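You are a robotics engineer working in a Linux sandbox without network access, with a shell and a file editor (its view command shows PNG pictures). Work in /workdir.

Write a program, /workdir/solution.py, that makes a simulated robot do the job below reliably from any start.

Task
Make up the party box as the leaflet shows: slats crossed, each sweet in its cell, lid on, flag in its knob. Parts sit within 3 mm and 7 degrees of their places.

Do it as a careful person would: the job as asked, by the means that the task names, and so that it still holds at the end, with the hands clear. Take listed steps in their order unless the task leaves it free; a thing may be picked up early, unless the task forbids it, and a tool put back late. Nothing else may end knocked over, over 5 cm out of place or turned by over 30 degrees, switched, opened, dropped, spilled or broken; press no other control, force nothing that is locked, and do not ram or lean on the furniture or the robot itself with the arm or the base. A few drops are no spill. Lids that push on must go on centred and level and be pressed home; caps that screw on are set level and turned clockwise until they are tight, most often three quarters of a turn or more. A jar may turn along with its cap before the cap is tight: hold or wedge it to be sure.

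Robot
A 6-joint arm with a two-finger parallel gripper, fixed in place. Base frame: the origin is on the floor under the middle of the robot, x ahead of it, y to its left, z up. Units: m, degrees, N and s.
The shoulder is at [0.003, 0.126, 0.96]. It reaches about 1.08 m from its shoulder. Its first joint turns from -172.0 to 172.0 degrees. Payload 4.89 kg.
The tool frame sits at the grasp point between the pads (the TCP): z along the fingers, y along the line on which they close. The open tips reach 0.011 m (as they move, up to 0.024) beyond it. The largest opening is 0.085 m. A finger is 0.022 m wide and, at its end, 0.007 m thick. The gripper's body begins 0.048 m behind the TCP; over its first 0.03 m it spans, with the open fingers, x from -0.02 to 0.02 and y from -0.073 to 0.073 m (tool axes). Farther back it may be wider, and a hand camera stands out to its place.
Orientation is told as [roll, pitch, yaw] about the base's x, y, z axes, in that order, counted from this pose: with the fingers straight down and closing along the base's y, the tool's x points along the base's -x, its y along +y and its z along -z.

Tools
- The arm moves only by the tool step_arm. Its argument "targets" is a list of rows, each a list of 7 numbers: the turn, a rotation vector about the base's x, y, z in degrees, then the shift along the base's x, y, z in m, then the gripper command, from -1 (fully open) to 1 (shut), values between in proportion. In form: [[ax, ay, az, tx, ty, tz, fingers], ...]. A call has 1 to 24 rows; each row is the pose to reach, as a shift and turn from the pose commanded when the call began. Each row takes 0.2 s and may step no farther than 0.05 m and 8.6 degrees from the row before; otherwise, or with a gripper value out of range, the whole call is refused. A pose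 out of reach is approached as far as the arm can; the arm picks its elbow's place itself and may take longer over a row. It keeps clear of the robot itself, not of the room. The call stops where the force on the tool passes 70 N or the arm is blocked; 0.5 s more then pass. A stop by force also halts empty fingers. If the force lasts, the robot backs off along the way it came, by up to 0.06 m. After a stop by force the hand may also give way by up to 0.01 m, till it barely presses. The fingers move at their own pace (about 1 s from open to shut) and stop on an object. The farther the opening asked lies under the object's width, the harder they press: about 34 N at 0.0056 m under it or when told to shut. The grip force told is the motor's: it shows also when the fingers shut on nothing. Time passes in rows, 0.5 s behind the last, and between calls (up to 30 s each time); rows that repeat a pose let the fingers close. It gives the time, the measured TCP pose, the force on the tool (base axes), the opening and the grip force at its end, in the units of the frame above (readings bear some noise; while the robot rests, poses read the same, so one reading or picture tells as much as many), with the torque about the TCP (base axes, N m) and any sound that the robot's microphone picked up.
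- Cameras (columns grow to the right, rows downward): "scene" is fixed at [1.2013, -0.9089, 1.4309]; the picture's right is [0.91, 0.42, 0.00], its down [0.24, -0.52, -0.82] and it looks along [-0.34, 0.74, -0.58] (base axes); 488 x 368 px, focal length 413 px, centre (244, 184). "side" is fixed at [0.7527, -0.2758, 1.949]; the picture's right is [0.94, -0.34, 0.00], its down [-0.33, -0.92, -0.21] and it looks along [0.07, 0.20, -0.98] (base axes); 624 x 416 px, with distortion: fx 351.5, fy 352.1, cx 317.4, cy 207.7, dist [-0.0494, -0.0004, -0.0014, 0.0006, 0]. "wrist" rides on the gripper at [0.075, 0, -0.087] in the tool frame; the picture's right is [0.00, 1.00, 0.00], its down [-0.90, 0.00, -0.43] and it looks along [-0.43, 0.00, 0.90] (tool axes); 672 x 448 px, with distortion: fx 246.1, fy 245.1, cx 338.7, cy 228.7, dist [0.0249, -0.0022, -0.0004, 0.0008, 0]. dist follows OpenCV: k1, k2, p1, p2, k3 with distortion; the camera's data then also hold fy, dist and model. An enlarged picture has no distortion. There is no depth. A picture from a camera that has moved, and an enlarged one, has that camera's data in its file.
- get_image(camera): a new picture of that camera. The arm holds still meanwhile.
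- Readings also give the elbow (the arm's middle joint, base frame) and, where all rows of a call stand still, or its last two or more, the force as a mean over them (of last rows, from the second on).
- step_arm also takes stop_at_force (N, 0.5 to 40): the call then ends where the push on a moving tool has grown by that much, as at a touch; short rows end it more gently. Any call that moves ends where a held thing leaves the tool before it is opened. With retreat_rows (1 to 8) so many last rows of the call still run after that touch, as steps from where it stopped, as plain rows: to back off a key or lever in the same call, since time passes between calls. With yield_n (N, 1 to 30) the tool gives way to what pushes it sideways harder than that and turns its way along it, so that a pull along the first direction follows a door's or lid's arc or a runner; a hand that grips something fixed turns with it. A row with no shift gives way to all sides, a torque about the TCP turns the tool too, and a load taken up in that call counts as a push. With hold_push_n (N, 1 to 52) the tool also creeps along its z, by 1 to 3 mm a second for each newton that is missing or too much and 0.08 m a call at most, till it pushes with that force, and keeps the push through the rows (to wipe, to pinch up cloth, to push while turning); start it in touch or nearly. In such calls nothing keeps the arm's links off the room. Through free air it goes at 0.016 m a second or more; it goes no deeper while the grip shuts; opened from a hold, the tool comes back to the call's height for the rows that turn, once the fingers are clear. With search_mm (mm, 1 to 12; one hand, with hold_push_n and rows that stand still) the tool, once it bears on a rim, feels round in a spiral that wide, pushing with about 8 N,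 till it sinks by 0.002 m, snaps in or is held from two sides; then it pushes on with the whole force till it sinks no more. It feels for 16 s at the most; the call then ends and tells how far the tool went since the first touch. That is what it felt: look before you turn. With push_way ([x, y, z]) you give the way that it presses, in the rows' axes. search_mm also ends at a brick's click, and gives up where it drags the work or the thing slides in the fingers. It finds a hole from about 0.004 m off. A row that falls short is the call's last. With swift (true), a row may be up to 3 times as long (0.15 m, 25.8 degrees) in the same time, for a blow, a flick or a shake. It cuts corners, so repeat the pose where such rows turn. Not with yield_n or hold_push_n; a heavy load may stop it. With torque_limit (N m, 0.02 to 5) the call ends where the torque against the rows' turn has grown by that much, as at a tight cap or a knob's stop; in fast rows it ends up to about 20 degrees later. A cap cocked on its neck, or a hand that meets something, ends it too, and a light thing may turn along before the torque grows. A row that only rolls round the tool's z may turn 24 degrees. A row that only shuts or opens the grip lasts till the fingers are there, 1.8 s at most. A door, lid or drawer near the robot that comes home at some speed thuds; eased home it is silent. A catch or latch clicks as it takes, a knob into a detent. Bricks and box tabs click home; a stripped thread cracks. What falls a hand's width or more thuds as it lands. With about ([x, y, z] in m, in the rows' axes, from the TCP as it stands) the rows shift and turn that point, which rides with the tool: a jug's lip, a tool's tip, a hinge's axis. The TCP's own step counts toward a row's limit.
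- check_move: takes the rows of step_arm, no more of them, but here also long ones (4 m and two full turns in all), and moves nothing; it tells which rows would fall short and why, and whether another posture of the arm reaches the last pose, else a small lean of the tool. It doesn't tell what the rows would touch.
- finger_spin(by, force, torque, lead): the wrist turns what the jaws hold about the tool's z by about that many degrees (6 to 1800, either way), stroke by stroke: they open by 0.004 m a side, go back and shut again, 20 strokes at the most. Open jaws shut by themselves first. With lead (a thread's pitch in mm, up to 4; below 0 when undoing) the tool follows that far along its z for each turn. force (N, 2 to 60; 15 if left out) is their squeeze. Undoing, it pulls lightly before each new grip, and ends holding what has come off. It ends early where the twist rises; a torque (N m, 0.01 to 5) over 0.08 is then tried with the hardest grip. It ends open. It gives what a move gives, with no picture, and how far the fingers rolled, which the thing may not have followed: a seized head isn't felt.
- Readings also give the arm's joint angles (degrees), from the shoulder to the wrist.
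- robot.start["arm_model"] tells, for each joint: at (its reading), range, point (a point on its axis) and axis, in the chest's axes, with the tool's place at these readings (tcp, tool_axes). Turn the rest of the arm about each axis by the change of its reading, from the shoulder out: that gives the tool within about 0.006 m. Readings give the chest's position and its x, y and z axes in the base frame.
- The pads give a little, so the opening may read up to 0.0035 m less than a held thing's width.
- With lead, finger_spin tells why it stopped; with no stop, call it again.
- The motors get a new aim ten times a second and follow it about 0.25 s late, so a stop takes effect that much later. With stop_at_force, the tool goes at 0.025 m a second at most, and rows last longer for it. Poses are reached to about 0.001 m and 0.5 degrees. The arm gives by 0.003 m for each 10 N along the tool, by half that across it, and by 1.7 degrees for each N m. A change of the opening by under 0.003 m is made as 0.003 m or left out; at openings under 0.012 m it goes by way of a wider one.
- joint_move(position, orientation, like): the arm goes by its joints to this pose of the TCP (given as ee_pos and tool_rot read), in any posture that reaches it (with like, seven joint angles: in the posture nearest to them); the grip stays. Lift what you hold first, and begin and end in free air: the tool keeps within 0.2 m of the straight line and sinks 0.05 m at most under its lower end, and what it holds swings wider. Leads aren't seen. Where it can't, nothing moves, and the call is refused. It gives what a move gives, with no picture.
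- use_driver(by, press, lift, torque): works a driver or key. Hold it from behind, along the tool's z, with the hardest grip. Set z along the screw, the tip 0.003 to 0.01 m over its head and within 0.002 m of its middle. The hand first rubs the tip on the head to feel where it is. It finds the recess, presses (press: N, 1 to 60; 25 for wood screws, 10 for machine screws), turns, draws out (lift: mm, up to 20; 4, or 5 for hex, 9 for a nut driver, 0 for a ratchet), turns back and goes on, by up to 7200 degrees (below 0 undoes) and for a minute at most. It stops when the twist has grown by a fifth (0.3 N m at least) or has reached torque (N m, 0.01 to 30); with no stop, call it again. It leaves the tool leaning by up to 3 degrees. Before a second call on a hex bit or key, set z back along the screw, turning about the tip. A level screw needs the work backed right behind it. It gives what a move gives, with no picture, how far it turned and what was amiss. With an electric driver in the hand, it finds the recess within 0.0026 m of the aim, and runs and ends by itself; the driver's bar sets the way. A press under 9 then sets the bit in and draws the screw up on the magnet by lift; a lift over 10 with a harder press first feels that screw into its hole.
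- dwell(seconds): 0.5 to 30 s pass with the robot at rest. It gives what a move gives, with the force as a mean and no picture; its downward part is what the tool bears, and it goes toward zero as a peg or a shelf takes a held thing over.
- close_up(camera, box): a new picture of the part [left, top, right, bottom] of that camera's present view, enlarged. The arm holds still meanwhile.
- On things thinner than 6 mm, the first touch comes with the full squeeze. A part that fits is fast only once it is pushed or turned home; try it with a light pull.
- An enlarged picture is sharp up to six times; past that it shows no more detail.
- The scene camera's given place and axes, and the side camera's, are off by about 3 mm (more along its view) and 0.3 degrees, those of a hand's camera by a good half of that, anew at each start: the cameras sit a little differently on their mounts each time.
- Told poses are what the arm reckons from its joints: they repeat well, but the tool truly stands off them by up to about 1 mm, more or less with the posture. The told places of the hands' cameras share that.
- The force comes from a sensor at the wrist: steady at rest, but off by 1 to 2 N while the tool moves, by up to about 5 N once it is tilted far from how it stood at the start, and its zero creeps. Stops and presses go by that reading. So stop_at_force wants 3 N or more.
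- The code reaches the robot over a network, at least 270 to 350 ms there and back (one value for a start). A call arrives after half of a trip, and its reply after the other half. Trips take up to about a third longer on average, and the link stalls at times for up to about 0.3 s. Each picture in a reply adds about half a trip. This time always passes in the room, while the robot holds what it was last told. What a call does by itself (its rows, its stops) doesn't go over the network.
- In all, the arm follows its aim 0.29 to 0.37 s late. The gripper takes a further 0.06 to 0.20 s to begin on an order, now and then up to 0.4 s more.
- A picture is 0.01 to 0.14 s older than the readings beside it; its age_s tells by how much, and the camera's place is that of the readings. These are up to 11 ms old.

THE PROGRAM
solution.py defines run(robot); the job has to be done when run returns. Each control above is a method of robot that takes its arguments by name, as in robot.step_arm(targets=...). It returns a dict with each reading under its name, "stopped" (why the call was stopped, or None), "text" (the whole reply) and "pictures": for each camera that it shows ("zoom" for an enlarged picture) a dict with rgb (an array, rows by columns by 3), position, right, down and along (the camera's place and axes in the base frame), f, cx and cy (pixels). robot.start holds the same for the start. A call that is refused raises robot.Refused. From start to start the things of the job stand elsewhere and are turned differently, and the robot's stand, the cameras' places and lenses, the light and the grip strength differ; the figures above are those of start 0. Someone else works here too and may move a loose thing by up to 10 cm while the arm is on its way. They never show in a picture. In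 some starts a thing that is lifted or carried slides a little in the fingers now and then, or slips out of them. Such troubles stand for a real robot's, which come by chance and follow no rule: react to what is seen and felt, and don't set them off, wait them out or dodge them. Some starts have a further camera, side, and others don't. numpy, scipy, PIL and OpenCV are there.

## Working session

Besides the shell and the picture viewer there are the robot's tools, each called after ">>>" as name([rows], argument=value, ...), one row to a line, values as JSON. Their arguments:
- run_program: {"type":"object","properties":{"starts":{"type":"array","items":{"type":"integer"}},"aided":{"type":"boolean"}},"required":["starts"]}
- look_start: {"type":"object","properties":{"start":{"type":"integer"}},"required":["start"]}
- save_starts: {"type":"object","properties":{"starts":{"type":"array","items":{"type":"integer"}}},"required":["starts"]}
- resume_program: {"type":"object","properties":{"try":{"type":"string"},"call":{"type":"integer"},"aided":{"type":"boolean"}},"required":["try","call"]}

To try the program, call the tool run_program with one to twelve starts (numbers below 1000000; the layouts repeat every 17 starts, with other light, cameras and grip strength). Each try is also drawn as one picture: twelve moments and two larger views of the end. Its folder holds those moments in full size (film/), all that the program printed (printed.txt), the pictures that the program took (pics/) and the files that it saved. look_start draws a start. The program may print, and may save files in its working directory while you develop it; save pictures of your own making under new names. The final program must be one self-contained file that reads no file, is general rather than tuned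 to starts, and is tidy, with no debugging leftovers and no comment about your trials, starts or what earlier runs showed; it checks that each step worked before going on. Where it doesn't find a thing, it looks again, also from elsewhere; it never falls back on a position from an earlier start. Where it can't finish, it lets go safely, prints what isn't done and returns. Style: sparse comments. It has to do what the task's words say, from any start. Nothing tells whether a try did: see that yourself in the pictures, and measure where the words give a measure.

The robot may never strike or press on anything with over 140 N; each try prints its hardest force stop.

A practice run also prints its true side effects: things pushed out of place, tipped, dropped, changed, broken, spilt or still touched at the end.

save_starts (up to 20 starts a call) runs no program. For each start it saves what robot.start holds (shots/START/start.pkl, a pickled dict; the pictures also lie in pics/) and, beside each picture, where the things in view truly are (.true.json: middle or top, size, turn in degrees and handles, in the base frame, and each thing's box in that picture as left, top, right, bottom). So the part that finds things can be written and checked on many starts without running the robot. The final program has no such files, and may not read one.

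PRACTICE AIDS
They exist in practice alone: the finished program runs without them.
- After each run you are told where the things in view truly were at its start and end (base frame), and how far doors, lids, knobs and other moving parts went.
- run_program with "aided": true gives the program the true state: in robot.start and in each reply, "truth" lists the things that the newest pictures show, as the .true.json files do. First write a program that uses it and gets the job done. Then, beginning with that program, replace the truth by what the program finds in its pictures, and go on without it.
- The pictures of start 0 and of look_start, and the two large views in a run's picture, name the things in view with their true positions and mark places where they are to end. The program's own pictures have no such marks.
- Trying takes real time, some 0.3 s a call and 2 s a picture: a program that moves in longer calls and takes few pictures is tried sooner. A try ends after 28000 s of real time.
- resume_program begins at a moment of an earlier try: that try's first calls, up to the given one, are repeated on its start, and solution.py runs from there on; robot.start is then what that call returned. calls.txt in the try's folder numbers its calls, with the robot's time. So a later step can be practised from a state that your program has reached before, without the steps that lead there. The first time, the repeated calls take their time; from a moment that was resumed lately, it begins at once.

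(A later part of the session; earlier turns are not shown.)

```bash
cd /workdir; cat src/f_arm.py src/g_plan.py
```

```text
# ---------------------------------------------------------------- the arm

BASE = np.array([.06, 0, .96])
UPPER_ARM, FOREARM, WIDEST = .425, .392, .085


def split(T):
    """A tool pose as position, lean and yaw, the yaw counted the way the wrist can turn."""
    lean = unit(np.cross(-Z, T[:3, 2])) * angle(-Z, T[:3, 2])
    midway = heading(T[:3, 3] - BASE) - 11
    yaw = heading(-spin(-np.radians(lean)) @ T[:3, 0])
    return np.r_[T[:3, 3], lean[:2], midway + wrap(yaw - midway)]


def join(x):
    return pose(spin(np.radians([*x[3:5], 0])), x[:3]) @ hand(x[5])


def glide(poses, step, swing):
    """Tool poses along the way through these, at most step metres and swing degrees apart."""
    marks, way = [split(T) for T in poses], []
    for a, b in zip(marks, marks[1:]):
        count = int(max(norm((b - a)[:3]) / step, norm((b - a)[3:]) / swing)) + 1
        way += [join(x) for x in np.linspace(a, b, count + 1)[1:]]
    return np.array(way)


def links(tools):
    """Whether the arm reaches each tool pose with ease, and centres and radii of spheres that cover it there."""
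    z = tools[:, :3, 2]
    wrist = tools[:, :3, 3] - .242 * z - BASE
    swing = np.arctan2(wrist[:, 1], wrist[:, 0]) - np.arcsin(.134 / np.maximum(norm(wrist[:, :2], axis=1), .2))
    out = np.c_[np.cos(swing), np.sin(swing), 0 * swing]
    side = np.cross(Z, out)
    stub = unit(np.cross(z, side))
    fore = wrist - .1 * stub - .134 * side
    bend = np.arccos(np.clip(((fore ** 2).sum(1) - UPPER_ARM ** 2 - FOREARM ** 2) / (2 * UPPER_ARM * FOREARM), -1, 1))
    pitch = np.arctan2((fore * out).sum(1), fore[:, 2]) - np.arctan2(np.sin(bend), UPPER_ARM / FOREARM + np.cos(bend))
    elbow = UPPER_ARM * (out * np.sin(pitch)[:, None] + Z * np.cos(pitch)[:, None])
    tubes = [(.138 * side, elbow + .138 * side, .05, 12), (elbow + .027 * side, elbow + .147 * side, .058, 4),
             (elbow + .007 * side, fore + .007 * side, .04, 18), (fore - .035 * side, fore + .13 * side, .042, 8),
             (wrist - .11 * stub, wrist + .01 * stub, .04, 6), (wrist - .02 * z, wrist + .1 * z, .042, 6)]
    centres = np.concatenate([np.linspace(a, b, count, axis=1) for a, b, _, count in tubes], 1)
    radii = np.concatenate([[radius] * count for _, _, radius, count in tubes])
    reached = (abs(np.degrees(bend) - 80) < 65) & ((stub * tools[:, :3, 0]).sum(1) < .96) & (abs((z * side).sum(1)) < .9)
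    return reached, centres + BASE, radii


class Arm:
    def __init__(self, robot):
        self.robot, self.mount = robot, MOUNT
        self.load = self.grip = None
        self.read(robot.start)
        self.aim, self.opening = self.T, min(self.width, WIDEST)

    def read(self, reply):
        self.T = pose(Rotation.from_euler('xyz', reply['tool_rot'], degrees=True).as_matrix(), reply['ee_pos']) @ DOWN
        self.width, self.force = max(reply['grip_width'], 0), reply['grip_force']
        self.holding = self.width > .0012 and self.force > 1.5

    def send(self, poses, **options):
        fingers = float(np.clip(1 - 2 * self.opening / WIDEST, -1, 1))
        rows = [[*Rotation.from_matrix(T[:3, :3] @ self.aim[:3, :3].T).as_rotvec(degrees=True).tolist(),
                 *(T - self.aim)[:3, 3].tolist(), fingers] for T in poses]
        reply = self.robot.step_arm(targets=rows, **options)
        self.read(reply)
        wanted, reached = split(poses[-1]), split(self.T)
        if reply['stopped'] or norm((reached - wanted)[:3]) > .0007 or norm((reached - wanted)[3:]) > .7:
            self.aim = self.T
        else:
            # Commanded poses add up exactly, while each reading carries its own rounding.
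            self.aim = join(.7 * wanted + .3 * reached)
        if self.load and ('left the tool' in str(reply['stopped']) if self.load.kind == SOFT else not self.holding):
            self.load = None
            raise Setback('it slipped out of the fingers')
        return not reply['stopped']

    def move(self, *goals, step=.045, touch=None):
        """Goes through the goals; false if stopped short, as by a push of `touch` newtons."""
        poses = glide([self.aim, *goals], step, 7.5)
        options = {'stop_at_force': touch} if touch else {}
        return all(self.send(poses[k:k + 24], **options) for k in range(0, len(poses), 24))

    def fingers(self, opening):
        self.opening = opening
        self.send([self.aim])

    def cradle(self, width):
        """Closes on a soft thing so lightly that the motor does not feel it."""
        self.fingers(width + .003)
        self.fingers(width - .0013)
        return True

    def clasp(self, width):
        """Closes on a thing of about this width, no harder than it takes."""
        for under in (.005, .0065, .008):
            self.fingers(width - under if width > .01 else 0)
            if self.force > 3:
                return self.holding and abs(self.width - width) < .009
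            self.fingers(width + .003)
        return False

    def view(self, box=None):
        reply = self.robot.close_up(camera='wrist', box=box) if box else self.robot.get_image(camera='wrist')
        fingers = Thing('gripper', self.T, gripper(round(self.width, 3)))
        return View(reply['pictures']['zoom' if box else 'wrist'], self.T @ self.mount, [fingers])


# ---------------------------------------------------------------- planning

TILTS = (0, 8, -8, 16, -16, 24, -24, 32, -32, -40, -48, -56, -64)
STANDOFF, CRUISE, CLEAR, ROOMY, RIM = .05, .066, .0002, .008, .032
EASY = 3.5
FACING = {'slat': (Y, .33), 'flag': (Y, .6), 'leaflet': (turn(Y, -LEAFLET_LEAN)[:3, 0], .65)}
Grasp = namedtuple('Grasp', 'cost tool grip width opening')
Goal = namedtuple('Goal', 'cost T seat')
Plan = namedtuple('Plan', 'cost thing grasp goal')


def room(world, tools, width, skip=(), load=None):
    """For each tool pose, the narrowest gap between the robot, with its load (thing, grip), and the world."""
    reached, centres, radii = links(tools)
    lowest = (centres[..., 2] - radii).min(1)
    gap = np.where(reached & (lowest > world.board.p[2] + .01), .02, -1)
    things = world.around(*skip)
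    middles = [apply(thing.T, thing.middle) for thing in things]
    for thing, middle in zip(things, middles):
        near = (gap > -1) & (lowest < middle[2] + thing.radius)
        if near.any():
            gap[near] = np.minimum(gap[near], (thing.distance(centres[near], .1) - radii).min(1) - .012)
    for mover, grip in [(Thing('gripper', np.eye(4), gripper(round(width, 3))), np.eye(4))] + ([load] if load else []):
        live = np.flatnonzero(gap > -.01)
        poses, shape = tools[live] @ grip, Thing(mover.kind, np.eye(4), mover.parts)
        beads = spread(poses, shape.beads)
        gap[live[(beads[..., 2] - world.floor(beads)).min(1) < CLEAR]] = -1
        for thing, middle in zip(things, middles):
            near = shape.distance(spread(inv(poses), middle[None]), 0)[:, 0] < thing.radius + .02
            if near.any():
                apart = np.minimum(thing.distance(beads[near]).min(1),
                                   shape.distance(spread(inv(poses[near]) @ thing.T, thing.corners)).min(1))
                gap[live[near]] = np.minimum(gap[live[near]], apart - .005 * (thing.kind == 'leaflet'))
    return gap


def access(world, tools, width, skip=(), load=None):
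    """Room at these tool poses and on the ways in and out of them."""
    gap = room(world, tools, width, skip, load)
    for way in (tools @ shift(0, 0, -STANDOFF), shift(0, 0, STANDOFF) @ tools, tools @ shift(0, 0, -.02), shift(0, 0, .02) @ tools):
        live = gap > CLEAR
        if live.any():
            gap[live] = np.minimum(gap[live], room(world, way[live], width, skip))
    return gap


def squeeze(gap):
    """The cost of so little room."""
    return np.where(gap > CLEAR, np.interp(gap, (0, .002, ROOMY), (8, 2, 0)), np.inf)


def lowest(T, parts):
    return min(apply(T, part.points)[:, 2].min() for part in parts)


def route(world, start, end, width, load=None):
    """The corners of a clear way: up, across and down, with detours if need be."""
    a, b = split(start), split(end)
    height = max(a[2], b[2], 0 if load or norm((b - a)[:2]) < .1 else world.table + .15)
    for attempt in range(500):
        doubt = max(attempt - 4, 0) / 500
        corners = np.array([a, (a + b) / 2, b])
        if doubt:
            corners[:, :2] += RNG.normal(size=(3, 2)) * [[.01 + .1 * doubt], [.06], [.01 + .1 * doubt]]
            corners[:, 2] += np.sqrt(RNG.random(3)) * (height + .04 + .2 * doubt * RNG.random() - corners[:, 2])
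            corners[1, 3:] = a[3:] + (b - a)[3:] * RNG.random(3)
        else:
            corners[:, 2] = height + .015 * attempt
        corners = [join(x) for x in corners]
        tools = glide([start, *corners, end], .015, 5)
        tools = tools[np.argmax(links(tools[:5])[0]):]
        near = [norm(tools[:, :3, 3] - T[:3, 3], axis=1) + .1 * norm(tools[:, :3, 0] - T[:3, 0], axis=1) for T in (start, end)]
        margin = np.minimum(.3 * np.minimum(near[0] - .02, near[1]), .011)
        if links(tools)[0].all() and all((room(world, tools[part], width, load[:1] if load else (), load) > margin[part]).all()
                                         for part in (np.s_[::4], np.s_[:])):
            return corners
    raise Setback('no clear way for the arm')


def holds(thing):
    """Ways to hold the thing: cost, the tool at the point to be gripped, depth past it, width, the thing once gripped."""
    T, kind = thing.T, thing.kind
    if kind in CELLS:
        frame = at(turn(Z, heading(T[:3, 2])), apply(T, -.003 * Z))
        for yaw, tilt, depth in product(range(0, 360, 5), range(-64, 37, 4), (.007, .005)):
            askew = abs(np.sin(np.radians(yaw)) * np.sin(np.radians(thing.tilt)))
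            yield abs(tilt) / 10 + 4 * askew + 1500 * (.007 - depth), frame @ hand(yaw, tilt), depth, .037, T
    elif kind == 'slat':
        for roll, yaw, tilt, along in product((0, 180), (0, 180), TILTS[:7], (0, .011, -.011)):
            lean = (T @ turn(X, roll))[2, 1:3]
            for back in {0, np.clip(np.degrees(np.arctan2(*lean)), -25, 25).round()} if lean[1] > .5 else ():
                for depth in (0, -.003):
                    yield (abs(tilt) / 10 + 200 * abs(along) - 600 * depth + .02 * abs(back),
                           T @ turn(X, roll - back) @ shift(along) @ hand(yaw, tilt), depth, .003, T @ turn(X, -back))
        for roll, yaw, tilt, along, depth in product(both(90), (0, 180), TILTS[:5], np.arange(-3, 4) * .02, (.006, .0035, .001)):
            lean = (T @ turn(X, roll))[2, 1:3]
            for back in {0, 5 * round(np.degrees(np.arctan2(*lean)) / 5)} if lean[1] > .5 else ():
                rise, width = np.abs(turn(X, back)[2, 1:3] * .024)
                yield (8 + abs(tilt) / 4 + 60 * abs(along) - 200 * depth + abs(back) / 10,
                       T @ turn(X, roll - back) @ shift(along) @ hand(yaw, tilt),
                       depth + rise / 2 - .011 * abs(np.sin(np.radians(tilt))), round(width + rise / 8, 3), T)
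    elif kind == 'flag':
        for yaw, tilt in product((0, 180), range(-88, 89, 8)):
            yield abs(tilt) / 10, T @ shift(0, 0, .066) @ hand(yaw, tilt), 0, .004, T
        for yaw, tilt, (aside, depth) in product(both(90), range(-90, 91, 10), ((0, .012), (0, .0012), (.009, .001), (-.009, .001))):
            yield (5 + abs(tilt) / 30 + 3 * (depth < .01) + 100 * abs(aside),
                   T @ shift(0, 0, .083) @ hand(yaw, tilt) @ shift(aside), depth, .038, T)
    elif kind == 'lid':
        for yaw, tilt, depth in product(range(0, 360, 15), TILTS[:9], (.017, .013)):
            yield abs(tilt) / 10 - 200 * depth, T @ shift(0, 0, .0675) @ hand(yaw, tilt), depth, .024, T
    else:
        for yaw in both(90):
            yield 0, T @ shift(*LEAFLET_TOP) @ turn(Y, -LEAFLET_LEAN) @ hand(yaw), .025, .003, T


def cell_holds(world, sweet):
    """Ways to pinch a sweet that has sunk into a cell, given as by holds."""
    points = apply(sweet.T, np.vstack([part.scatter(1500)[0] for part in sweet.parts]))
    for yaw, depth in product(range(0, 360, 15), (.002, 0, -.002, -.0035)):
        frame = at(level(world.one('box').T), sweet.p) @ hand(yaw)
        x, y, z = apply(inv(frame), points).T
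        y = y[(abs(x) < .011) & (z < depth)]
        yield 3 - 300 * depth, frame @ shift(0, (y.min() + y.max()) / 2), depth, round(np.ptp(y), 3), sweet.T


def grasps(world, thing):
    """The grasps for which there is room, roughly the best first."""
    sunk = world.cell(thing) is not None
    spare = .004 if sunk else .037 if thing.kind == 'leaflet' else .015
    options = [(cost + RNG.uniform(0, .3) + 2.5 * sum(norm((frame - tool)[:3, :3]) < .6 for tool in world.missed),
                frame @ shift(0, 0, depth - fingertip(width)), width, T)
               for cost, frame, depth, width, T in (cell_holds(world, thing) if sunk else holds(thing))]
    reached = links(np.array([option[1] for option in options]))[0]
    options = sorted(compress(options, reached), key=lambda option: option[0])
    options = options[::len(options) // 1300 + 1]
    alone = copy(world)
    alone.things, alone.fixed = [thing], []
    for k in range(0, len(options), 60):
        for width in {option[2] for option in options[k:k + 60]}:
            batch = [option for option in options[k:k + 60] if option[2] == width]
            tools = np.array([option[1] for option in batch])
            gaps = access(world, tools, width + spare, [thing])
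            live = gaps > CLEAR
            if live.any():
                live[live] = np.minimum(room(world, tools[live], width, [thing]),
                                        room(alone, tools[live], width + spare) + .005 * (thing.kind == 'leaflet')) > CLEAR
            for (cost, tool, _, T), gap in compress(zip(batch, gaps), live):
                yield Grasp(cost + squeeze(gap), tool, inv(tool) @ T, width, width + spare)


def above_cells(world, tool, width, gap):
    """The tool raised, if need be, till its fingers are this gap above the box's rim."""
    return shift(0, 0, max(world.one('box').p[2] + RIM + gap - lowest(tool, gripper(round(width, 3))), 0)) @ tool


def seat_goals(world, thing, seats, grasp):
    goals = []
    for number in seats:
        seat = world.seat(number)
        if thing.kind in CELLS:
            if abs(grasp.grip[1, 2]) < .07:
                for yaw in range(0, 360, 90):
                    tool = seat @ turn(Z, yaw - heading(grasp.grip[1, :3])) @ inv(grasp.grip)
                    goals.append(Goal(0, above_cells(world, tool, grasp.width, .003) @ grasp.grip, number))
        elif thing.kind != 'slat' or grasp.width < .01:
            goals += [Goal(0, seat @ turn(Z, yaw), number) for yaw in range(0, 360, SYMMETRY[thing.kind])]
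    return goals


def free_spots(world, thing):
    """Places on the board with room around them and within easy reach, with their costs."""
    spots = apply(world.board.T, np.array(list(product(np.arange(-.13, .131, .02), np.arange(-.4, .401, .02), [0]))))
    free = np.min([t.distance(spots + .005 * Z, .1) + .03 * (t.kind == 'rack') for t in world.around(thing)], axis=0)
    costs = 60 * np.maximum(.055 + thing.radius - free, 0) + 10 * abs(norm((spots - BASE)[:, :2], axis=1) - .75) + 2 * norm(spots - thing.p, axis=1)
    costs += RNG.uniform(0, .5, len(spots)) + 100 * (free < .035) + 100 * (norm(spots - thing.p, axis=1) < .03)
    return [(costs[k], spots[k]) for k in np.argsort(costs)[:40] if costs[k] < 100]


def parking_goals(thing, attitudes, spots):
    goals = []
    for (cost, R), yaw in product(attitudes, range(0, 360, 20)):
        T = at(turn(Z, yaw) @ R, (0, 0, 0))
        T = shift(0, 0, .001 - lowest(T, thing.parts)) @ T
        goals += [Goal(cost + price + 2 * abs(T[0, 2]), shift(*spot) @ T, None) for price, spot in spots]
    return goals


def upright_goals(thing, spots, notches_up, grasp):
    """Ways to set the thing down so that it can be taken straight to its seat next."""
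    if thing.kind in CELLS:
        attitudes = [(tilt, hand(0, tilt) @ grasp.grip) for tilt in TILTS]
        attitudes = [(abs(tilt) / 20 + angle(R[:3, 2], Z) / 6, R) for tilt, R in attitudes if angle(R[:3, 2], Z) < 21]
        return parking_goals(thing, attitudes, spots)
    if thing.kind == 'slat' and grasp.width > .01:
        lean = shift(-.0024, 0, .0162) @ turn(Y, 40) @ turn(X, 0 if notches_up else 180)
        return [Goal(cost, edge @ lean @ turn(Z, yaw), edge) for cost, edge in spots for yaw in both(90)]
    return []


def pushes(edge):
    """The open hand where it has pushed a slat that leans on this edge of the board nearly upright."""
    return np.array([edge @ shift(-.0178, 0, .0012 + fingertip(.06)) @ hand(yaw) for yaw in (0, 180)])


def leaning_sites(world, thing):
    """Frames on the table at the board's edges, x pointing into the board, where a slat can be stood up."""
    edges = [world.board.T @ turn(Z, yaw) @ shift(-depth, along, -.012)
             for yaw, depth, length in ((0, .165, .44), (90, .44, .165), (180, .165, .44), (270, .44, .165))
             for along in np.arange(.06 - length, length - .059, .03)]
    sites = []
    for edge in edges:
        takes = np.array([edge @ shift(-.001, 0, .0135 + fingertip(.003)) @ hand(yaw) for yaw in both(90)])
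        cost = sum(squeeze(access(world, tools, width, [thing])).min() for tools, width in ((pushes(edge), .06), (takes, .018)))
        if cost < np.inf:
            sites.append((cost + 3 * norm(edge[:3, 3] - thing.p) + RNG.uniform(0, .5), edge))
    return sites


def best_plan(world, thing, goals_for, now):
    """The cheapest of the first few pairs of grasp and goal for which there is room."""
    plans, failures = [], 0
    for grasp in grasps(world, thing):
        goals = sorted(goals_for(grasp), key=lambda goal: goal.cost)
        if not goals:
            continue
        tools = np.array([goal.T for goal in goals]) @ inv(grasp.grip)
        reached = np.flatnonzero(links(tools)[0])[:400]
        for k in range(0, len(reached), 40):
            batch = reached[k:k + 40]
            load = None if isinstance(goals[0].seat, int) else (thing, grasp.grip)
            costs = squeeze(access(world, tools[batch], grasp.width + .003, [thing], load))
            yaw = split(grasp.tool)[5]
            costs += [goals[i].cost + (abs(split(tools[i])[5] - yaw) + abs(split(now)[5] - yaw)) / 200 for i in batch]
            if costs.min() < np.inf:
                plans.append(Plan(grasp.cost + costs.min(), thing, grasp, goals[batch[np.argmin(costs)]]))
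                break
            failures += len(batch)
        easy = len(plans) >= 6 and (len(goals) > 40 or min(plan.cost for plan in plans) < EASY)
        if easy or len(plans) >= 24 or failures > 8000:
            break
    return min(plans, key=lambda plan: plan.cost, default=None)


def nudges(world, sweet, width):
    """Tool poses in which the closing fingertips push the sweet's top to the centre of its cell."""
    cell = world.cell(sweet)
    point = (*cell[:2], world.one('box').p[2] + RIM + .0008)
    tools = np.array([at(hand(heading(sweet.p - cell) + yaw, tilt), point) @ shift(0, 0, -fingertip(width))
                      for tilt in TILTS[:7] for yaw in both(90)])
    return np.array([above_cells(world, tool, width, .0008) for tool in tools])


def drags(world, thing):
    """A tool pose with the shut fingertips on top of the thing, and a shift that brings it into freer space."""
    points, others, options = apply(thing.T, thing.beads), world.around(thing), []
    spots = apply(thing.T, thing.middle + (thing.high - thing.low) * RNG.uniform(-.35, .35, (200, 3)))
    for spot, course, yaw, tilt in zip(spots, *RNG.uniform(0, 360, (2, 200)), RNG.choice(TILTS[:9], 200)):
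        top = points[norm((points - spot)[:, :2], axis=1) < .013, 2].max(initial=0)
        tool = at(hand(yaw, tilt), (*spot[:2], top + .011 * abs(np.sin(np.radians(tilt))))) @ shift(0, 0, -fingertip(0))
        move = (.03 if world.cell(thing) is None else .008) * turn(Z, course)[:3, 0]
        free = min(t.distance(points + k * move, .03).min() + .012 * (2 - k) for t in others for k in (.5, 1))
        options.append((abs(tilt) / 20 - 150 * min(free, .035) + 30 * move @ unit(thing.p - world.board.p), tool, shift(*move)))
    for _, tool, move in sorted(options, key=lambda option: option[0]):
        if (access(world, np.array([tool, move @ tool]), 0, [thing]) > CLEAR).all():
            return tool, move
    raise Setback(f'no way to move the {thing.kind}')


def viewpoint(world, things, now, views):
    """A tool pose from which the camera sees the things from close by, and from the side opposite these views."""
    point = np.mean([apply(thing.T, thing.middle) for thing in things], axis=0)
    distance = .1 if len(things) > 1 else .3 if things[0].kind == 'leaflet' else min(.06 + things[0].radius / 2, .11)
    options = list(product(range(0, 360, 30), (0, 15, -15, 30, -30, -45), (0, .04, .09, .15)))
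    tools = np.array([at(level(world.board.T) @ hand(yaw, tilt), point) @ shift(0, 0, -distance - more) for yaw, tilt, more in options])
    costs = np.array([abs(tilt) / 20 + 25 * more + abs(split(T)[5] - split(now)[5]) / 150 for (_, tilt, more), T in zip(options, tools)])
    sight = unit(spread(tools, MOUNT[None, :3, 3])[:, 0] - point)
    for thing in things:
        normal, needed = FACING.get(thing.kind, (Z, 0))
        costs += 20 * np.maximum(needed - abs(sight @ thing.T[:3, :3] @ normal), 0)
    for view in views:
        other = unit(view.eye - point)
        costs += np.maximum(35 - angle(sight, other), 0) / 5 + 3 * norm((sight + other)[:, :2], axis=1)
    for k in np.argsort(costs + RNG.uniform(0, .2, len(costs))):
        if room(world, tools[k:k + 1], WIDEST)[0] > .01:
            return tools[k]
    raise Setback('it cannot be seen from close by')
```

```bash
cd /workdir; cat src/h_job.py
```

```text
# ---------------------------------------------------------------- the job

STEPS = [(0, 1), (2, 3), (4, 5, 6, 7), (8, 9), (10, 11, 12), (LID,), (FLAG,)]
TOLERANCE = {'slat': .003, 'lid': .003, 'flag': .0025, **{kind: .0018 for kind in CELLS}}
PLAY = {'slat': (.001, .0002, .004, .3, 1.5, .2), 'lid': (.002, .0003, .004, 1, 3, 2), 'flag': (.001, .0003, .004, 1, 2, 1)}
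TRIES = {'slat': (0,), 'flag': (0, .0015, -.0015, .003, -.003)}
SURVEY = [(-.09, .33, .34, 0, 8), (-.09, 0, .34, 0, 8), (-.09, -.3, .34, 0, 8), (-.04, -.33, .31, 90, 0),
          (-.02, .08, .31, 90, 0), (0, .42, .31, -90, 0), (0, -.05, .31, -90, 0)]
ASIDES = [(-.03, -.49), (-.06, -.49), (-.03, -.42), (-.03, -.25)]


class Job:
    def __init__(self, robot):
        self.robot, self.arm = robot, Arm(robot)
        self.world = self.home = None
        self.surveys, self.complete, self.reviewed = 0, True, False

    # Looking

    def view(self):
        return self.world.screen(self.arm.view())

    def confirm(self, thing, view, needed=PLAUSIBLE):
        seen = fit(copy(thing), [view], self.world.around(thing), (.003, .003, .0002, 0, 0, 2), reaches=(6, 3, 2))
        if seen.match < needed or norm(seen.p - thing.p) > .004:
            raise Setback(f'the {thing.kind} has moved')

    def look(self, things):
        views = []
        for _ in range(2):
            self.travel(viewpoint(self.world, things, self.arm.aim, views), WIDEST)
            views.append(self.view())
        return views

    def measure(self, things, views):
        for thing in things:
            expected = copy(thing)
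            if self.world.measure(thing, views).match < PLAUSIBLE:
                self.world.refuted.append(expected)
                raise Setback(f'the {thing.kind} is not where it was')
            thing.inspected = True

    def inspect(self, thing):
        if thing in self.world.boxed():
            return self.inspect_box([thing])
        self.measure([thing], self.look([thing]))

    def inspect_box(self, things):
        """Measures the box and these things in it from close by."""
        views = self.look(things + self.world.all('box'))
        self.world.track_box(views)
        self.measure(things, views)

    def find_board(self):
        for _ in range(3):
            board = find_board([View(self.robot.get_image(camera='scene')['pictures']['scene'])])
            board = board or find_board([self.arm.view()])
            if board:
                return board
            self.arm.move(at(hand(RNG.uniform(-30, 30), 15), (.55, RNG.uniform(-.3, .1), 1.12)))
        raise Setback('the board is not in sight')

    def survey(self):
        """Finds everything from above; later surveys look from other places as well."""
        arm = self.arm
        if not self.world:
            arm.move(at(arm.aim, (*arm.aim[:2, 3], 1.12)))
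            self.world = World(self.find_board())
        world, views = self.world, []
        for x, y, z, yaw, tilt in SURVEY:
            vary = RNG.uniform(-1, 1, 3) * (self.surveys > 0)
            tool = world.board.T @ shift(x + .04 * vary[0], y + .06 * vary[1], z) @ hand(yaw + 30 * vary[2], tilt)
            while not links(tool[None])[0][0]:
                tool = shift(*.02 * unit((BASE - tool[:3, 3]) * (1, 1, 0))) @ tool
            with suppress(Setback):
                self.travel(tool, WIDEST)
            views.append(arm.view())
        self.surveys += 1
        world.survey(views)
        if not world.one('box') or not world.one('leaflet'):
            world.things = []
            raise Setback('the box or the leaflet is not in sight')
        complete, self.complete = self.complete, len(world.things) == sum(COUNTS.values())
        if complete and not self.complete:
            raise Setback('not everything is in sight')
        if self.home is None:
            self.home = world.one('leaflet').T
        if arm.mount is MOUNT:
            self.calibrate()
        self.inspect_box([t for t in world.boxed() if t.kind in ('lid', 'flag') or not world.covered()])

    def calibrate(self):
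        """Finds the camera's mount from the fingers, seen against the box's floor, and then the board's height."""
        arm, world, box = self.arm, self.world, self.world.one('box')
        self.travel(viewpoint(world, [box], hand(0), []), WIDEST)
        view = arm.view()
        pads = view.project(apply(arm.T, np.array(list(product(both(.011), both(.052), (-.026, .014))))))
        middle, half = (pads.min(0) + pads.max(0)) / 2, .56 * np.ptp(pads[:, 0]) * view.size / view.size[0]
        mount, quality = calibrated(arm.view([int(v) for v in (*middle - half, *middle + half)]), arm.T)
        arm.mount = mount if quality > .5 else MOUNT.copy()
        views = self.look([box])
        if fit(box, views, world.things, (.005, .005, .005, 0, 0, 3), reaches=(12, 6, 4, 2, 2), blur=0).match > SURE:
            lift = shift(0, 0, box.p[2] - world.board.p[2])
            for thing in (world.board, *world.around(box)):
                thing.T = lift @ thing.T

    # Moving things

    def travel(self, tool, opening=None):
        arm = self.arm
        load = arm.load and (arm.load, arm.grip)
        first, middle, second = route(self.world, arm.aim, tool, max(arm.width, opening or 0), load)
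        arm.opening = opening or arm.opening
        if not arm.move(first, first, middle, second, second, tool) or norm((arm.T - tool)[:3, 3]) > .005:
            raise Setback('the arm did not get there')

    def raised(self, tool):
        """The tool lifted so that its load clears what lies on the table."""
        load = self.arm.load
        gap = self.world.table + CRUISE - lowest(tool @ self.arm.grip, load.parts)
        return shift(0, 0, .008 if load.kind == 'leaflet' else max(gap, .03)) @ tool

    def lower(self, tool, touch, beyond):
        """Goes down till it bears; tells how far above the goal that was."""
        self.arm.move(shift(0, 0, -beyond) @ tool, step=.004, touch=touch)
        return self.arm.T[2, 3] - tool[2, 3]

    def release(self, opening, pat=None):
        """Lets go and draws back; a pat between the fingertips first sets the thing straight."""
        arm = self.arm
        if arm.load:
            arm.load.T, arm.load = arm.T @ arm.grip, None
        for width in (opening, pat, opening) if pat else (opening,):
            arm.fingers(width)
        arm.move(shift(0, 0, .015) @ arm.aim @ shift(0, 0, -.04), step=.012)

    def grip(self, thing, grasp):
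        arm, tool, misses = self.arm, grasp.tool, len(self.world.missed)
        self.travel(tool @ shift(0, 0, -STANDOFF), grasp.opening)
        if thing.kind != 'leaflet':
            self.confirm(thing, self.view(), FAINT)
        arm.move(tool @ shift(0, 0, -.035))
        flat = np.ptp(apply(thing.T, thing.corners)[:, 2]) < .007
        deeper = .002 * ((misses + flat) % 3)
        arm.move(shift(0, 0, -deeper) @ tool, step=.006, touch=5)
        close = partial(arm.cradle, grasp.width - .0007 * min(misses, 6)) if thing.kind == SOFT else partial(arm.clasp, grasp.width)
        if norm((arm.T - tool)[:3, 3]) > .003 + deeper or not close():
            self.world.missed.append(tool)
            self.release(grasp.opening)
            raise Setback(f'the {thing.kind} could not be gripped')
        grip = inv(arm.T) @ tool @ grasp.grip
        arm.load, arm.grip = thing, at(grasp.grip, grip[:3, 3] + Y * (grasp.grip - grip)[1, 3])

    def lift(self):
        """Raises the load; a picture has to tell whether a soft one came along."""
        arm, thing = self.arm, self.arm.load
        arm.move(self.raised(arm.aim), step=.01)
        if thing.kind == SOFT and np.argmax(likeness(SOFT, np.array([arm.T @ arm.grip, thing.T]), [self.view()])):
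            arm.load = None
            self.world.missed.append(thing.T @ inv(arm.grip))
            raise Setback(f'the {SOFT} stayed behind')
        self.world.refuted, self.world.missed = [], []

    def sight(self, seat):
        """Measures the load in the fingers and where it is to go."""
        arm, world, thing = self.arm, self.world, self.arm.load
        thing.T = arm.T @ arm.grip
        view = self.view()
        if thing.kind in PLAY and fit(thing, [view], world.around(), PLAY[thing.kind], arm.T).match > PLAUSIBLE:
            arm.grip = inv(arm.T) @ thing.T
        thing.T = arm.T @ arm.grip
        if seat == FLAG:
            if fit(world.one('lid'), [view], world.around(), (.002, .002, .0002, 0, 0, 1)).match < PLAUSIBLE:
                raise Setback('the lid is not where it was')
        elif seat is not None:
            self.confirm(world.one('box'), view, FAINT if seat == LID else PLAUSIBLE)

    def toe_in(self, tool):
        """Hooks one end of the slat into its groove and draws it against the wall; returns the tool's goal."""
        slat = tool @ self.arm.grip
        ways = []
        for toe in (-tool[:3, 0], tool[:3, 0]):
            frame = at(turn(Z, heading(slat[:3, 0] * np.sign(slat[:3, 0] @ toe))), slat[:3, 3])
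            ways.append(np.array([frame @ shift(x, 0, z) @ turn(Y, pitch) @ inv(frame) @ tool for x, z, pitch in (
                (-.003, .036, 4), (-.003, .028, 4), (.002, .028, 4), (.002, .028, 4), (.0015, .022, 0), (.001, .015, 0), (.001, 0, 0))]))
        way = max(ways, key=lambda way: links(way)[0].sum())
        self.arm.move(*way[:-1], step=.004)
        return way[-1]

    def plant(self, tool):
        """Lowers the flag into the knob, draws the lid a little one way with it and rests it on the hole's other side,
        where friction keeps it nearly upright."""
        arm, seat = self.arm, self.world.seat(FLAG)
        arm.move(shift(0, 0, .002) @ tool, step=.0015, touch=6)
        if arm.T[2, 3] - tool[2, 3] > .008:
            return False
        side = 1 if arm.load.nudges % 3 == 2 else -1
        arm.move(*(seat @ shift(x * side, 0, z) @ turn(Y, lean * side) @ inv(seat) @ tool for x, z, lean in (
            (-.0018, .0015, 0), (-.0018, .0015, 0), (-.0018, .0015, 0), (0, .0015, 1.3), (0, .0015, 1.3), (0, -.001, 1.3))), step=.001)
        return True

    def insert(self, tool, width):
        """Lowers the load into its seat; false if it bears too soon."""
        kind = self.arm.load.kind
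        if kind == 'slat':
            return self.lower(self.toe_in(tool), 8, .004) < .006
        if kind == 'lid':
            return self.lower(tool, 12, .004) < .006
        if kind == 'flag':
            return self.plant(tool)
        return self.lower(above_cells(self.world, tool, width, -.005), 4, 0) < .009

    def seat(self, plan):
        arm, world, kind, number = self.arm, self.world, plan.thing.kind, plan.goal.seat
        turned = at(inv(world.seat(number)) @ plan.goal.T, (0, 0, 0))
        for aside in TRIES.get(kind, (0, 0, 0)):
            self.travel(self.raised(world.seat(number) @ turned @ inv(arm.grip)))
            self.sight(number)
            tool = world.seat(number) @ turned @ inv(arm.grip)
            tool = shift(*aside * np.cross(Z, tool[:3, 1])) @ tool
            self.travel(self.raised(tool))
            if not self.insert(tool, plan.grasp.width):
                arm.move(self.raised(tool), step=.008)
            elif kind in CELLS:
                return self.release(max(plan.grasp.width, arm.width) + .003, pat=.03 if kind == SOFT else .026)
            else:
                return self.release(plan.grasp.opening)
        raise Setback(f'the {kind} does not go in')

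    def set_down(self, T, opening):
        arm = self.arm
        self.travel(self.raised(T @ inv(arm.grip)))
        if arm.load.kind in PLAY:
            self.sight(None)
        self.lower(T @ inv(arm.grip), 10 if arm.load.kind == 'slat' else 4, .002)
        self.release(opening)

    def stand_up(self, slat, T, edge):
        """Leans the slat on the board's edge and pushes its foot till it is nearly upright."""
        arm = self.arm
        self.travel(self.raised(T @ inv(arm.grip)))
        self.lower(T @ inv(arm.grip), 4, 0)
        self.release(.028)
        slat.T = edge @ shift(-.002, 0, .012) @ turn(Y, -21) @ at(inv(edge) @ T, (0, 0, 0))
        tools = pushes(edge)
        tool = tools[np.argmax(access(self.world, tools, .06, [slat]))]
        behind = shift(*-.0122 * edge[:3, 0]) @ tool
        self.travel(shift(0, 0, STANDOFF) @ behind, .06)
        if arm.move(behind, step=.008, touch=5):
            arm.move(tool, step=.002)
            arm.move(behind, step=.006)
        arm.move(shift(0, 0, STANDOFF) @ behind, step=.012)

    def centre(self, sweet):
        """Eases a sweet to the middle of its cell with the fingertips."""
        arm, world = self.arm, self.world
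        width = {'fudge': .028, SOFT: .0235}.get(sweet.kind, .017)
        opening = .036 + 2 * norm((sweet.p - world.cell(sweet))[:2])
        tools = nudges(world, sweet, width)
        free = np.flatnonzero(access(world, tools, opening, [sweet]) > CLEAR)
        sweet.nudges += 1
        if len(free):
            self.travel(shift(0, 0, .03) @ tools[free[0]], opening)
            if self.lower(tools[free[0]], 4, 0) < .002:
                arm.fingers(width)
            self.release(opening)
            self.inspect_box([sweet])

    def drag(self, thing):
        """Draws a thing that cannot be gripped a little way with the fingertips."""
        arm = self.arm
        tool, move = drags(self.world, thing)
        self.travel(shift(0, 0, STANDOFF) @ tool, .012)
        arm.fingers(0)
        if abs(self.lower(tool, 3, .004)) < .005:
            tool = shift(0, 0, -.001) @ arm.aim
            arm.move(tool, move @ tool, step=.004, touch=12)
        arm.move(shift(0, 0, STANDOFF) @ arm.aim, step=.012)
        raise Setback(f'the {thing.kind} had to be drawn clear')

    def straighten(self, flag):
        """Takes hold of the flag where it leans in the knob and plants it anew."""
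        flag.nudges += 1
        plan = self.plan_for(flag, 'seat', {FLAG})
        if plan:
            self.grip(flag, plan.grasp)
            self.sight(None)
            self.plant(plan.goal.T @ inv(self.arm.grip))
            self.release(plan.grasp.opening)
            self.inspect(flag)

    def carry_out(self, plan):
        thing, grasp, goal = plan.thing, plan.grasp, plan.goal
        self.grip(thing, grasp)
        self.lift()
        self.reviewed &= thing.kind not in ('slat', *CELLS)
        thing.nudges = 0
        for other in self.world.things:
            other.inspected = False
        try:
            if isinstance(goal.seat, int):
                self.seat(plan)
            elif goal.seat is None:
                self.set_down(goal.T, grasp.opening)
            else:
                self.stand_up(thing, goal.T, goal.seat)
        except Setback:
            if self.arm.load:
                self.set_down(grasp.tool @ grasp.grip, grasp.opening)
            raise
        if isinstance(goal.seat, int):
            thing.T = at(thing.T, self.world.seat(goal.seat)[:3, 3])
        self.inspect(thing)

    # Deciding

    def take_stock(self):
        """Notes which seats are filled; returns the things in them."""
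        world = self.world
        occupants = {number: world.occupant(number, TOLERANCE[kind], number in world.done) for number, (kind, _) in enumerate(SEATS)}
        world.done = {number for number, thing in occupants.items() if thing}
        return list(occupants.values())

    def plan_for(self, thing, mode, seats):
        world, now = self.world, self.arm.aim
        if mode == 'seat':
            own = [number for number in seats if SEATS[number][0] == thing.kind]
            possible = own and (thing.kind not in CELLS or thing.tilt < 4)
            return possible and best_plan(world, thing, partial(seat_goals, world, thing, own), now)
        if mode == 'upright':
            if thing.kind not in ('slat', *CELLS):
                return None
            spots = (leaning_sites if thing.kind == 'slat' else free_spots)(world, thing)
            return best_plan(world, thing, partial(upright_goals, thing, spots, min(seats) < 2), now)
        standing = thing.kind == 'slat' and abs(thing.tilt - 90) > 60
        goals = parking_goals(thing, [(0, thing.T @ turn(X, 35 * standing))], free_spots(world, thing))
        return best_plan(world, thing, lambda grasp: goals, now)

    def leaflet_plan(self, T):
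        goal = Goal(0, at(T, (*T[:2, 3], self.world.table + .001)), None)
        return best_plan(self.world, self.world.one('leaflet'), lambda grasp: [goal], self.arm.aim)

    def choose(self, things, seats):
        """The next move: straight to a seat if possible, else one that prepares for it; the leaflet makes way if it must."""
        leaflet = self.world.one('leaflet')
        here = leaflet.T
        places = [here] + [T for T in [self.home] + [self.home @ shift(*aside) for aside in ASIDES] if norm((T - here)[:3, 3]) > .02]
        for mode, place in product(('seat', 'upright', 'move'), places):
            if mode == 'move' and any(thing.kind == 'slat' and not thing.inspected for thing in things):
                break
            leaflet.T, plans = at(place, (*place[:2, 3], here[2, 3])), []
            for thing in sorted(things, key=lambda t: not t.inspected):
                plan = self.plan_for(thing, mode, seats)
                plans += [plan] if plan else []
                if plan and (plan.cost < EASY or thing.inspected or place is not here):
                    break
            leaflet.T = here
            plan = min(plans, key=lambda plan: plan.cost, default=None)
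            plan = self.leaflet_plan(place) if plan and plan.thing.inspected and place is not here else plan
            if plan:
                return plan

    def restore_leaflet(self):
        for _ in range(3):
            leaflet = self.world and self.world.one('leaflet')
            if not leaflet or norm(leaflet.p - self.home[:3, 3]) < .02:
                return
            self.inspect(leaflet)
            plan = self.leaflet_plan(self.home)
            if plan:
                self.carry_out(plan)
        raise Setback('the leaflet is not back in its place')

    def advance(self):
        """Does the next thing that is needed; false once every seat is filled."""
        world = self.world
        seated = self.take_stock()
        seats = next((set(step) - world.done for step in STEPS if set(step) - world.done), None)
        if not seats:
            flag = seated[FLAG]
            leaning = norm(apply(inv(world.seat(FLAG)) @ flag.T, flag.middle)[:2]) > .0022 and flag.nudges < 8
            if leaning:
                self.straighten(flag)
            return leaning
        strays = [t for t in world.boxed() if t not in seated]
        askew = [t for t in strays if world.cell(t) is not None and norm((t.p - world.cell(t))[:2]) > .0015 and t.nudges < 4]
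        loose = [t for t in world.things if t not in seated and t.kind in {SEATS[number][0] for number in seats}]
        if askew:
            self.centre(askew[0])
        elif LID in seats and not (self.reviewed or strays):
            self.inspect_box(world.boxed())
            self.reviewed = True
        elif strays or loose:
            things = strays or loose
            plan = self.choose(things, seats)
            thing = plan.thing if plan else min(things, key=lambda t: t.inspected)
            if not thing.inspected:
                self.inspect(thing)
            elif plan:
                self.carry_out(plan)
            else:
                self.drag(things[RNG.integers(len(things))])
        else:
            raise Setback(f'no {SEATS[min(seats)][0]} in sight')
        return True

    def work(self):
        self.survey()
        for _ in range(80):
            if not self.advance():
                return self.restore_leaflet()
        raise Setback('it takes too many moves')

    def back_off(self):
        """Lets go of anything still held, once it bears, and rises."""
        arm = self.arm
        if arm.load:
            self.lower(shift(0, 0, -.3) @ arm.aim, 4, 0)
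            self.release(arm.width + .015)
        arm.move(shift(0, 0, np.clip(1.1 - arm.aim[2, 3], 0, .05)) @ arm.aim, step=.015)


def run(robot):
    job = Job(robot)
    for _ in range(40):
        try:
            job.work()
            break
        except (Setback, robot.Refused) as trouble:
            print('Starting over from what is there:', trouble)
            job.back_off()
    else:
        with suppress(Setback, robot.Refused):
            job.restore_leaflet()
    job.back_off()
    missing = [kind for number, (kind, _) in enumerate(SEATS) if not job.world or number not in job.world.done]
    print('Not done: ' + ', '.join(missing) if missing else 'The party box is made up.')
```

```bash
cd /workdir; cat src/z_dev.py; cat res.py tort.py t29.py t24.py; cat tl.sh lg.sh stress.sh
```

```text
# ---- dev harness
import pickle, time, traceback
np.set_printoptions(precision=4, suppress=True, linewidth=200)
class D: t0=time.process_time(); truth=None; calls=0; time=0; recs=[]; job=None; lines=[]
def log(*a):
    D.lines.append(f'[{D.calls}] '+' '.join(str(x) for x in a)); open('log.txt','w').write('\n'.join(D.lines)+'\n')
OFF={'lid':.0335,'flag':.0425,'box':.016,'leaflet':.133}
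def err(t):
    T=D.truth['things'] if isinstance(D.truth,dict) else D.truth or []
    c=[o for o in T if t.kind in o['name'] and 'yaw' in o]
    if not c: return f'{t.kind[:5]} m{t.match:.2f}'
    p=apply(t.T,np.array([0,0,OFF.get(t.kind,0)])); o=min(c,key=lambda o:norm(p-o['centre']))
    yaw=f" y{wrap(heading(t.T[:3,0])-o['yaw'],SYMMETRY.get(t.kind,90)):.1f}" if t.kind not in CELLS else ''
    return f"{t.kind[:5]} e{','.join('%.1f'%x for x in (p-o['centre'])*1000)}{yaw} t{t.tilt:.0f}/{o.get('tilt',0)} m{t.match:.2f}"
class Proxy:
    def __init__(s,r): s.r=r; s.start=r.start; s.Refused=r.Refused
    def __getattr__(s,n):
        def f(**k):
            r=getattr(s.r,n)(**k); D.calls+=1
            if r.get('truth') and r.get('pictures'): D.truth=r['truth']
            if r.get('stopped') and 'changed by' not in r['stopped']: log('STOP',r['stopped'][:60])
            D.last=r; D.time=r.get('time_s',D.time)
            if r.get('ft_force') and norm(r['ft_force'])>9: log('FORCE',r['ft_force'],r['ee_pos'])
            return r
        return f
def state():
    J=D.job; W=J.world; A=J.arm
    return dict(call=D.calls,T=A.T,width=A.width,mount=A.mount,truth=D.truth,board=W and W.board.T,done=W and set(W.done),home=J.home,
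        things=W and [(t.kind,t.T,t.notches) for t in W.things],fixed=W and [(t.kind,t.T,t.corners) for t in W.fixed],load=A.load and W.things.index(A.load),grip=A.grip)
def hook(cls,name,after=None,before=None):
    f=getattr(cls,name)
    def g(s,*a,**k):
        if before: before(s,*a)
        try: r=f(s,*a,**k)
        except Setback as e:
            if not hasattr(e,'told'): e.told=1; log('SETBACK in',name,e,[err(x) for x in a if isinstance(x,Thing)])
            raise
        if after: after(s,r,*a)
        return r
    setattr(cls,name,g)
def tag(p):
    sg=lambda T:np.degrees(np.arcsin(-T[2,0])); put=p.goal.T@inv(p.grasp.grip)
    return f"== {p.thing.kind} {p.thing.p.round(3)} T{p.thing.tilt:.0f} -> {p.goal.seat if not isinstance(p.goal.seat,np.ndarray) else 'edge'} {p.goal.T[:3,3].round(3)} yaw {split(p.grasp.tool)[5]:.0f},{split(put)[5]:.0f} tilt {sg(p.grasp.tool):.0f},{sg(put):.0f} w{p.grasp.width} c{p.cost:.1f} t={D.time:.0f}"
def toff(J,t,k):
    T=D.truth['things'] if isinstance(D.truth,dict) else D.truth or []
    b=[o for o in T if 'box' in o['name'] and 'yaw' in o]; c=[o for o in T if t.kind in o['name'] and 'yaw' in o]
    if not b or not c: return ''
    p=apply(t.T,np.array([0,0,OFF.get(t.kind,0)])); o=min(c,key=lambda o:norm(p-o['centre']))
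    S=at(turn(Z,wrap(b[0]['yaw'],90)),b[0]['centre'])@shift(0,0,-.016)@SEATS[k][1]@shift(0,0,OFF.get(t.kind,0))
    return ' TRUE '+','.join('%.1f'%x for x in (o['centre']-S[:3,3])*1000)
def offs(J,t):
    W=J.world; k=min((k for k in range(15) if SEATS[k][0]==t.kind),key=lambda k:norm(W.seat(k)[:3,3]-t.p)); return f"{err(t)} off{k}:"+','.join('%.1f'%x for x in (t.p-W.seat(k)[:3,3])*1000)+toff(J,t,k)
hook(Arm,'view',lambda s,r,*a:D.recs.append(state()))
hook(Job,'carry_out',before=lambda s,p:log(tag(p)))
hook(Job,'inspect',lambda s,r,t:t in s.world.boxed() or log(' insp',err(t),f'n{t.notches:.1f}' if t.kind=='slat' else ''))
hook(Job,'centre',before=lambda s,t:log('== centre',t.kind))
hook(Job,'inspect_box',lambda s,r,ts:log(' box',err(s.world.one('box')),*[offs(s,t) for t in ts]))
hook(Job,'straighten',before=lambda s,t:log('== straighten T%.1f'%t.tilt))
hook(Job,'plant',lambda s,r,t:log(' plant',r,D.last['ft_force']))
hook(Job,'grip',lambda s,r,t,g:log(' pick',err(t),'w',s.arm.width,D.last['grip_force']))
def pre(s,*a): D.g=s.arm.grip
hook(Job,'sight',lambda s,r,seat:log(' sight',err(s.arm.load),'d',((s.arm.grip-D.g)[:3,3]*1000).round(1),'%.1f'%np.degrees(cv2.Rodrigues((s.arm.grip@inv(D.g))[:3,:3])[0][1,0]),err(s.world.one('lid' if seat==FLAG else 'box'))),pre)
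hook(Job,'lift',lambda s,r:s.arm.load.kind==SOFT and log(' lift',s.arm.width,s.arm.force))
hook(Arm,'fingers',lambda s,r,w:s.force>1.5 and log(' fing %.4f'%w,s.width,s.force))
hook(Job,'lower',lambda s,r,*a:log(' lower %.1f'%(r*1000),D.last['ft_force']))
hook(World,'survey',lambda s,r,v:log('survey',len(s.things),' | '.join(f'{t.kind[:4]} {t.match:.2f}'+(f' T{t.tilt:.0f}' if 8<t.tilt<172 else '') for t in s.things)))
hook(Job,'calibrate',lambda s,r:log('calib',((s.arm.mount-MOUNT)[:3,3]*1000).round(1),'board z %.4f'%s.world.board.p[2],err(s.world.one('box'))))
for n in ('survey','advance','travel'): hook(Job,n)
class Abort(Exception): pass
def print(*a): 
    if 'Starting' not in a[0]: __builtins__['print'](*a) if isinstance(__builtins__,dict) else __builtins__.print(*a)
def bo(s):
    D.backs=getattr(D,'backs',0)+1
    pickle.dump(D.recs,open('recs.pkl','wb'))
    if D.backs>MAXBACK: raise Abort()
MAXBACK=14
DROP={}
_travel=Job.travel
def travel2(s,tool,*a):
    A=s.arm
    if not hasattr(D,'rng'): D.rng=np.random.default_rng(int(sum(p['rgb'].sum() for k,p in s.robot.start['pictures'].items() if k=='scene'))+SALT)
    if A.load and D.fresh:
        D.fresh=False
        if D.rng.random()<DROP.get(A.load.kind,DROP.get('sweet',0) if A.load.kind in CELLS else 0):
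            c=route(s.world,A.aim,tool,A.width,(A.load,A.grip)); P=glide([A.aim,*c,tool],.02,7); k=D.rng.integers(len(P))
            A.move(*P[:k+1]); log('INJECT drop',A.load.kind,A.T[:3,3].round(3)); A.fingers(A.width+.012)
    return _travel(s,tool,*a)
Job.travel=travel2; SALT=0; D.fresh=False
hook(Job,'carry_out',before=lambda s,p:setattr(D,'fresh',True))
hook(Job,'drag',before=lambda s,t:log('== drag',err(t)))
hook(Job,'back_off',before=bo)
_init=Job.__init__
def init(s,r): D.job=s; _init(s,r)
Job.__init__=init
_run=run
def run(robot):
    try: _run(Proxy(robot))
    except Exception: log(traceback.format_exc())
    log('END',sorted(D.job.world.done),'t',D.time,'cpu %.0f'%(time.process_time()-D.t0)); pickle.dump(D.recs,open('recs.pkl','wb'))
# res.py RUN CALL [extra.py]: builds solution.py that starts with the world recorded at/before that call
import sys,pickle,base64,glob
run,call=sys.argv[1],int(sys.argv[2])
R=[r for r in pickle.load(open(f'/workdir/runs/{run}/recs.pkl','rb')) if r['call']<=call][-1]
print('state of call',R['call'])
src=''.join(open(f).read() for f in sorted(glob.glob('/workdir/src/*.py')))
src+=f'''
import base64
R0=pickle.loads(base64.b64decode({base64.b64encode(pickle.dumps(R))!r}))
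_init2=Job.__init__
def init2(s,r):
    _init2(s,r); W=s.world=World(Thing('board',R0['board'])); W.done=set(R0['done']); s.home=R0['home']; s.arm.mount=R0['mount']; s.surveys=1; s.reviewed=13 in W.done
    for k,T,n in R0['things']: t=Thing(k,T); t.notches=n; t.match=.7; W.things.append(t)
    W.fixed=[Thing(k,T,[Part(c,'yellow')] if k=='cloth' else None) for k,T,c in R0['fixed']]
    D.truth=R0['truth']; D.calls={call}
Job.__init__=init2
_survey=Job.survey
def survey2(s):
    if getattr(s,'once',0): return _survey(s)
    s.once=1
Job.survey=survey2
'''
for f in sys.argv[3:]: src+=open(f).read()
open('/workdir/solution.py','w').write(src)
# torture: after the job's step is done, takes the thing out again and drops it at random
_adv=Job.advance; D.rounds=0; D.mark=None
def adv(s):
    W=s.world; seated=s.take_stock()
    ready=W.done>=set(range(UPTO+1))
    if ready or D.mark is None and FIRST:
        if D.mark: log('ROUND',D.rounds,'ok: backs',getattr(D,'backs',0)-D.mark[0],'t %.0f'%(D.time-D.mark[1]))
        if D.rounds>=ROUNDS: raise Abort()
        rng=np.random.default_rng(SALT+D.rounds)
        n=PICK[rng.integers(len(PICK))]; t=seated[n] or [x for x in W.all(SEATS[n][0]) if x not in seated][0]
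        if not t.inspected: s.inspect(t)
        p=s.plan_for(t,'seat',{n}) or s.plan_for(t,'move',{n})
        s.grip(t,p.grasp); s.lift(); A=s.arm
        D.rounds+=1; D.mark=(getattr(D,'backs',0),D.time); W.done.discard(n); s.reviewed&=n>12
        for _ in range(50):
            far=rng.random()<.5; b=W.one('box').p; q=b[:2]+rng.uniform(-1,1,2)*.11 if not far else apply(W.board.T,np.array([rng.uniform(-.13,.1),rng.uniform(-.38,.38),0]))[:2]
            T=shift(*(q-(A.aim@A.grip)[:2,3]),.015)@A.aim@turn(Z,rng.uniform(-30,30))
            for dz in (0,.02,.04,.06):
                if room(W,(shift(0,0,dz)@T)[None],A.width+.012,[t],(t,A.grip))[0]>.01: break
            else: continue
            s.travel(shift(0,0,dz)@T); break
        log('INJECT drop',t.kind,(A.T@A.grip)[:3,3].round(3)); A.load=None; A.fingers(A.width+.012); raise Setback('dropped')
    return _adv(s)
Job.advance=adv; MAXBACK=24; FIRST=True
from t24 import *
J=job('046_start7',772); W=J.world; J.world.missed=[]; f=W.one('flag')
R=recs('046_start7'); V=[rview('046_start7',R[c]) for c in sorted(x for x in R if x<=773)[-2:]]; W.measure(f,V)
print(f.p,f.T[2,:3],W.rise(f),W.board.p[2])
G=list(grasps(W,f)); print(len(G),[(round(float(g.cost),1),round(angle(g.tool[:3,2],-Z))) for g in G][:20])
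for m in ('seat','move'): print(show(J.plan_for(f,m,{14})))
from rv import *
import sys
class FakeArm: pass
def job(d,c):
    R=recs(d); r=R[min(x for x in R if x>c)]; W=rworld(r); W.done=set(r['done'])
    J=Job.__new__(Job); J.world=W; J.arm=FakeArm(); J.arm.aim=r['T']; J.home=r['home']; return J
def show(p):
    if not p: return None
    sg=lambda T:np.degrees(np.arcsin(-T[2,0])); put=p.goal.T@inv(p.grasp.grip)
    return f"{p.thing.kind} T{p.thing.tilt:.0f} -> {p.goal.seat if not isinstance(p.goal.seat,np.ndarray) else 'edge'} {p.goal.T[:3,3].round(3)} yaw {split(p.grasp.tool)[5]:.0f},{split(put)[5]:.0f} tilt {sg(p.grasp.tool):.0f},{sg(put):.0f} lean {angle(p.grasp.tool[:3,2],-Z):.0f},{angle(put[:3,2],-Z):.0f} w{p.grasp.width} c{p.cost:.1f}"
if __name__=='__main__':
    J=job('034_start13',265); W=J.world
    for t in W.all('chocolate'): print(t.p,t.tilt,heading(t.T[:3,2]))
    print(W.one('leaflet').p, J.home[:3,3])
    t=max(W.all('chocolate'),key=lambda t:t.tilt); u=[x for x in W.all('chocolate') if x.p[0]>1.03 and x is not t][0]
    for th in (t,u):
        H=list(holds(th)); tools=np.array([f@shift(0,0,dp-fingertip(w)) for c,f,dp,w,T in H]); ok=links(tools)[0]; print('reach',ok.sum())
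        for a in [(0,0)]+ASIDES:
            W.one('leaflet').T=J.home@shift(*a); G=list(grasps(W,th)); print(a,len(G), show(J.leaflet_plan(W.one('leaflet').T)) if 0 else '', show(J.plan_for(th,'seat',{4,5})), show(J.plan_for(th,'move',{4,5})))
    for a in ASIDES:
        W.one('leaflet').T=J.home; print(a,show(J.leaflet_plan(J.home@shift(*a))))
#!/bin/bash
# torture log
/workdir/lg.sh $1 | grep -v '\] survey 17\|insp \|Traceback' | sed 's/SETBACK in/SB/; s/ \[.\([a-z]*\) e/ [e/' | cut -c1-${2:-110}
#!/bin/bash
# compact log: lg.sh RUN [pattern to drop] [width]
grep -v "^  \|^Trace\|^$\|^During\|run_path" /workdir/runs/$1/log.txt | grep -v "${2:-fing\|lower\|plant\|pick\|sight\|\]  box\|insp .* t0/0\|insp slat e[^t]*\(t180/180 \)\?m}" | sed 's/ t0\/0//g; s/box box/box/; s/ off\([0-9]*\):0.0,0.0,0.0 TRUE[^ ]* [^ ]*/ S\1/g; s/ tilt -*0,-*0//; s/ w0.0[0-9]* c/ c/; s/ t=[0-9]*//' | sed '/survey/{s/ | [a-z]* 0.[6-9][0-9]\( |\|$\)/\1/g;s/ | [a-z]* 0.[6-9][0-9]\( |\|$\)/\1/g;s/ | [a-z]* 0.[6-9][0-9]\( |\|$\)/\1/g}' | cut -c1-${3:-170}
#!/bin/bash
cd /workdir; ./mk.sh; echo "DROP=$1; MAXBACK=${2:-20}; SALT=${3:-0}" >> solution.py; python -c "import runpy; runpy.run_path('solution.py')"; date
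```

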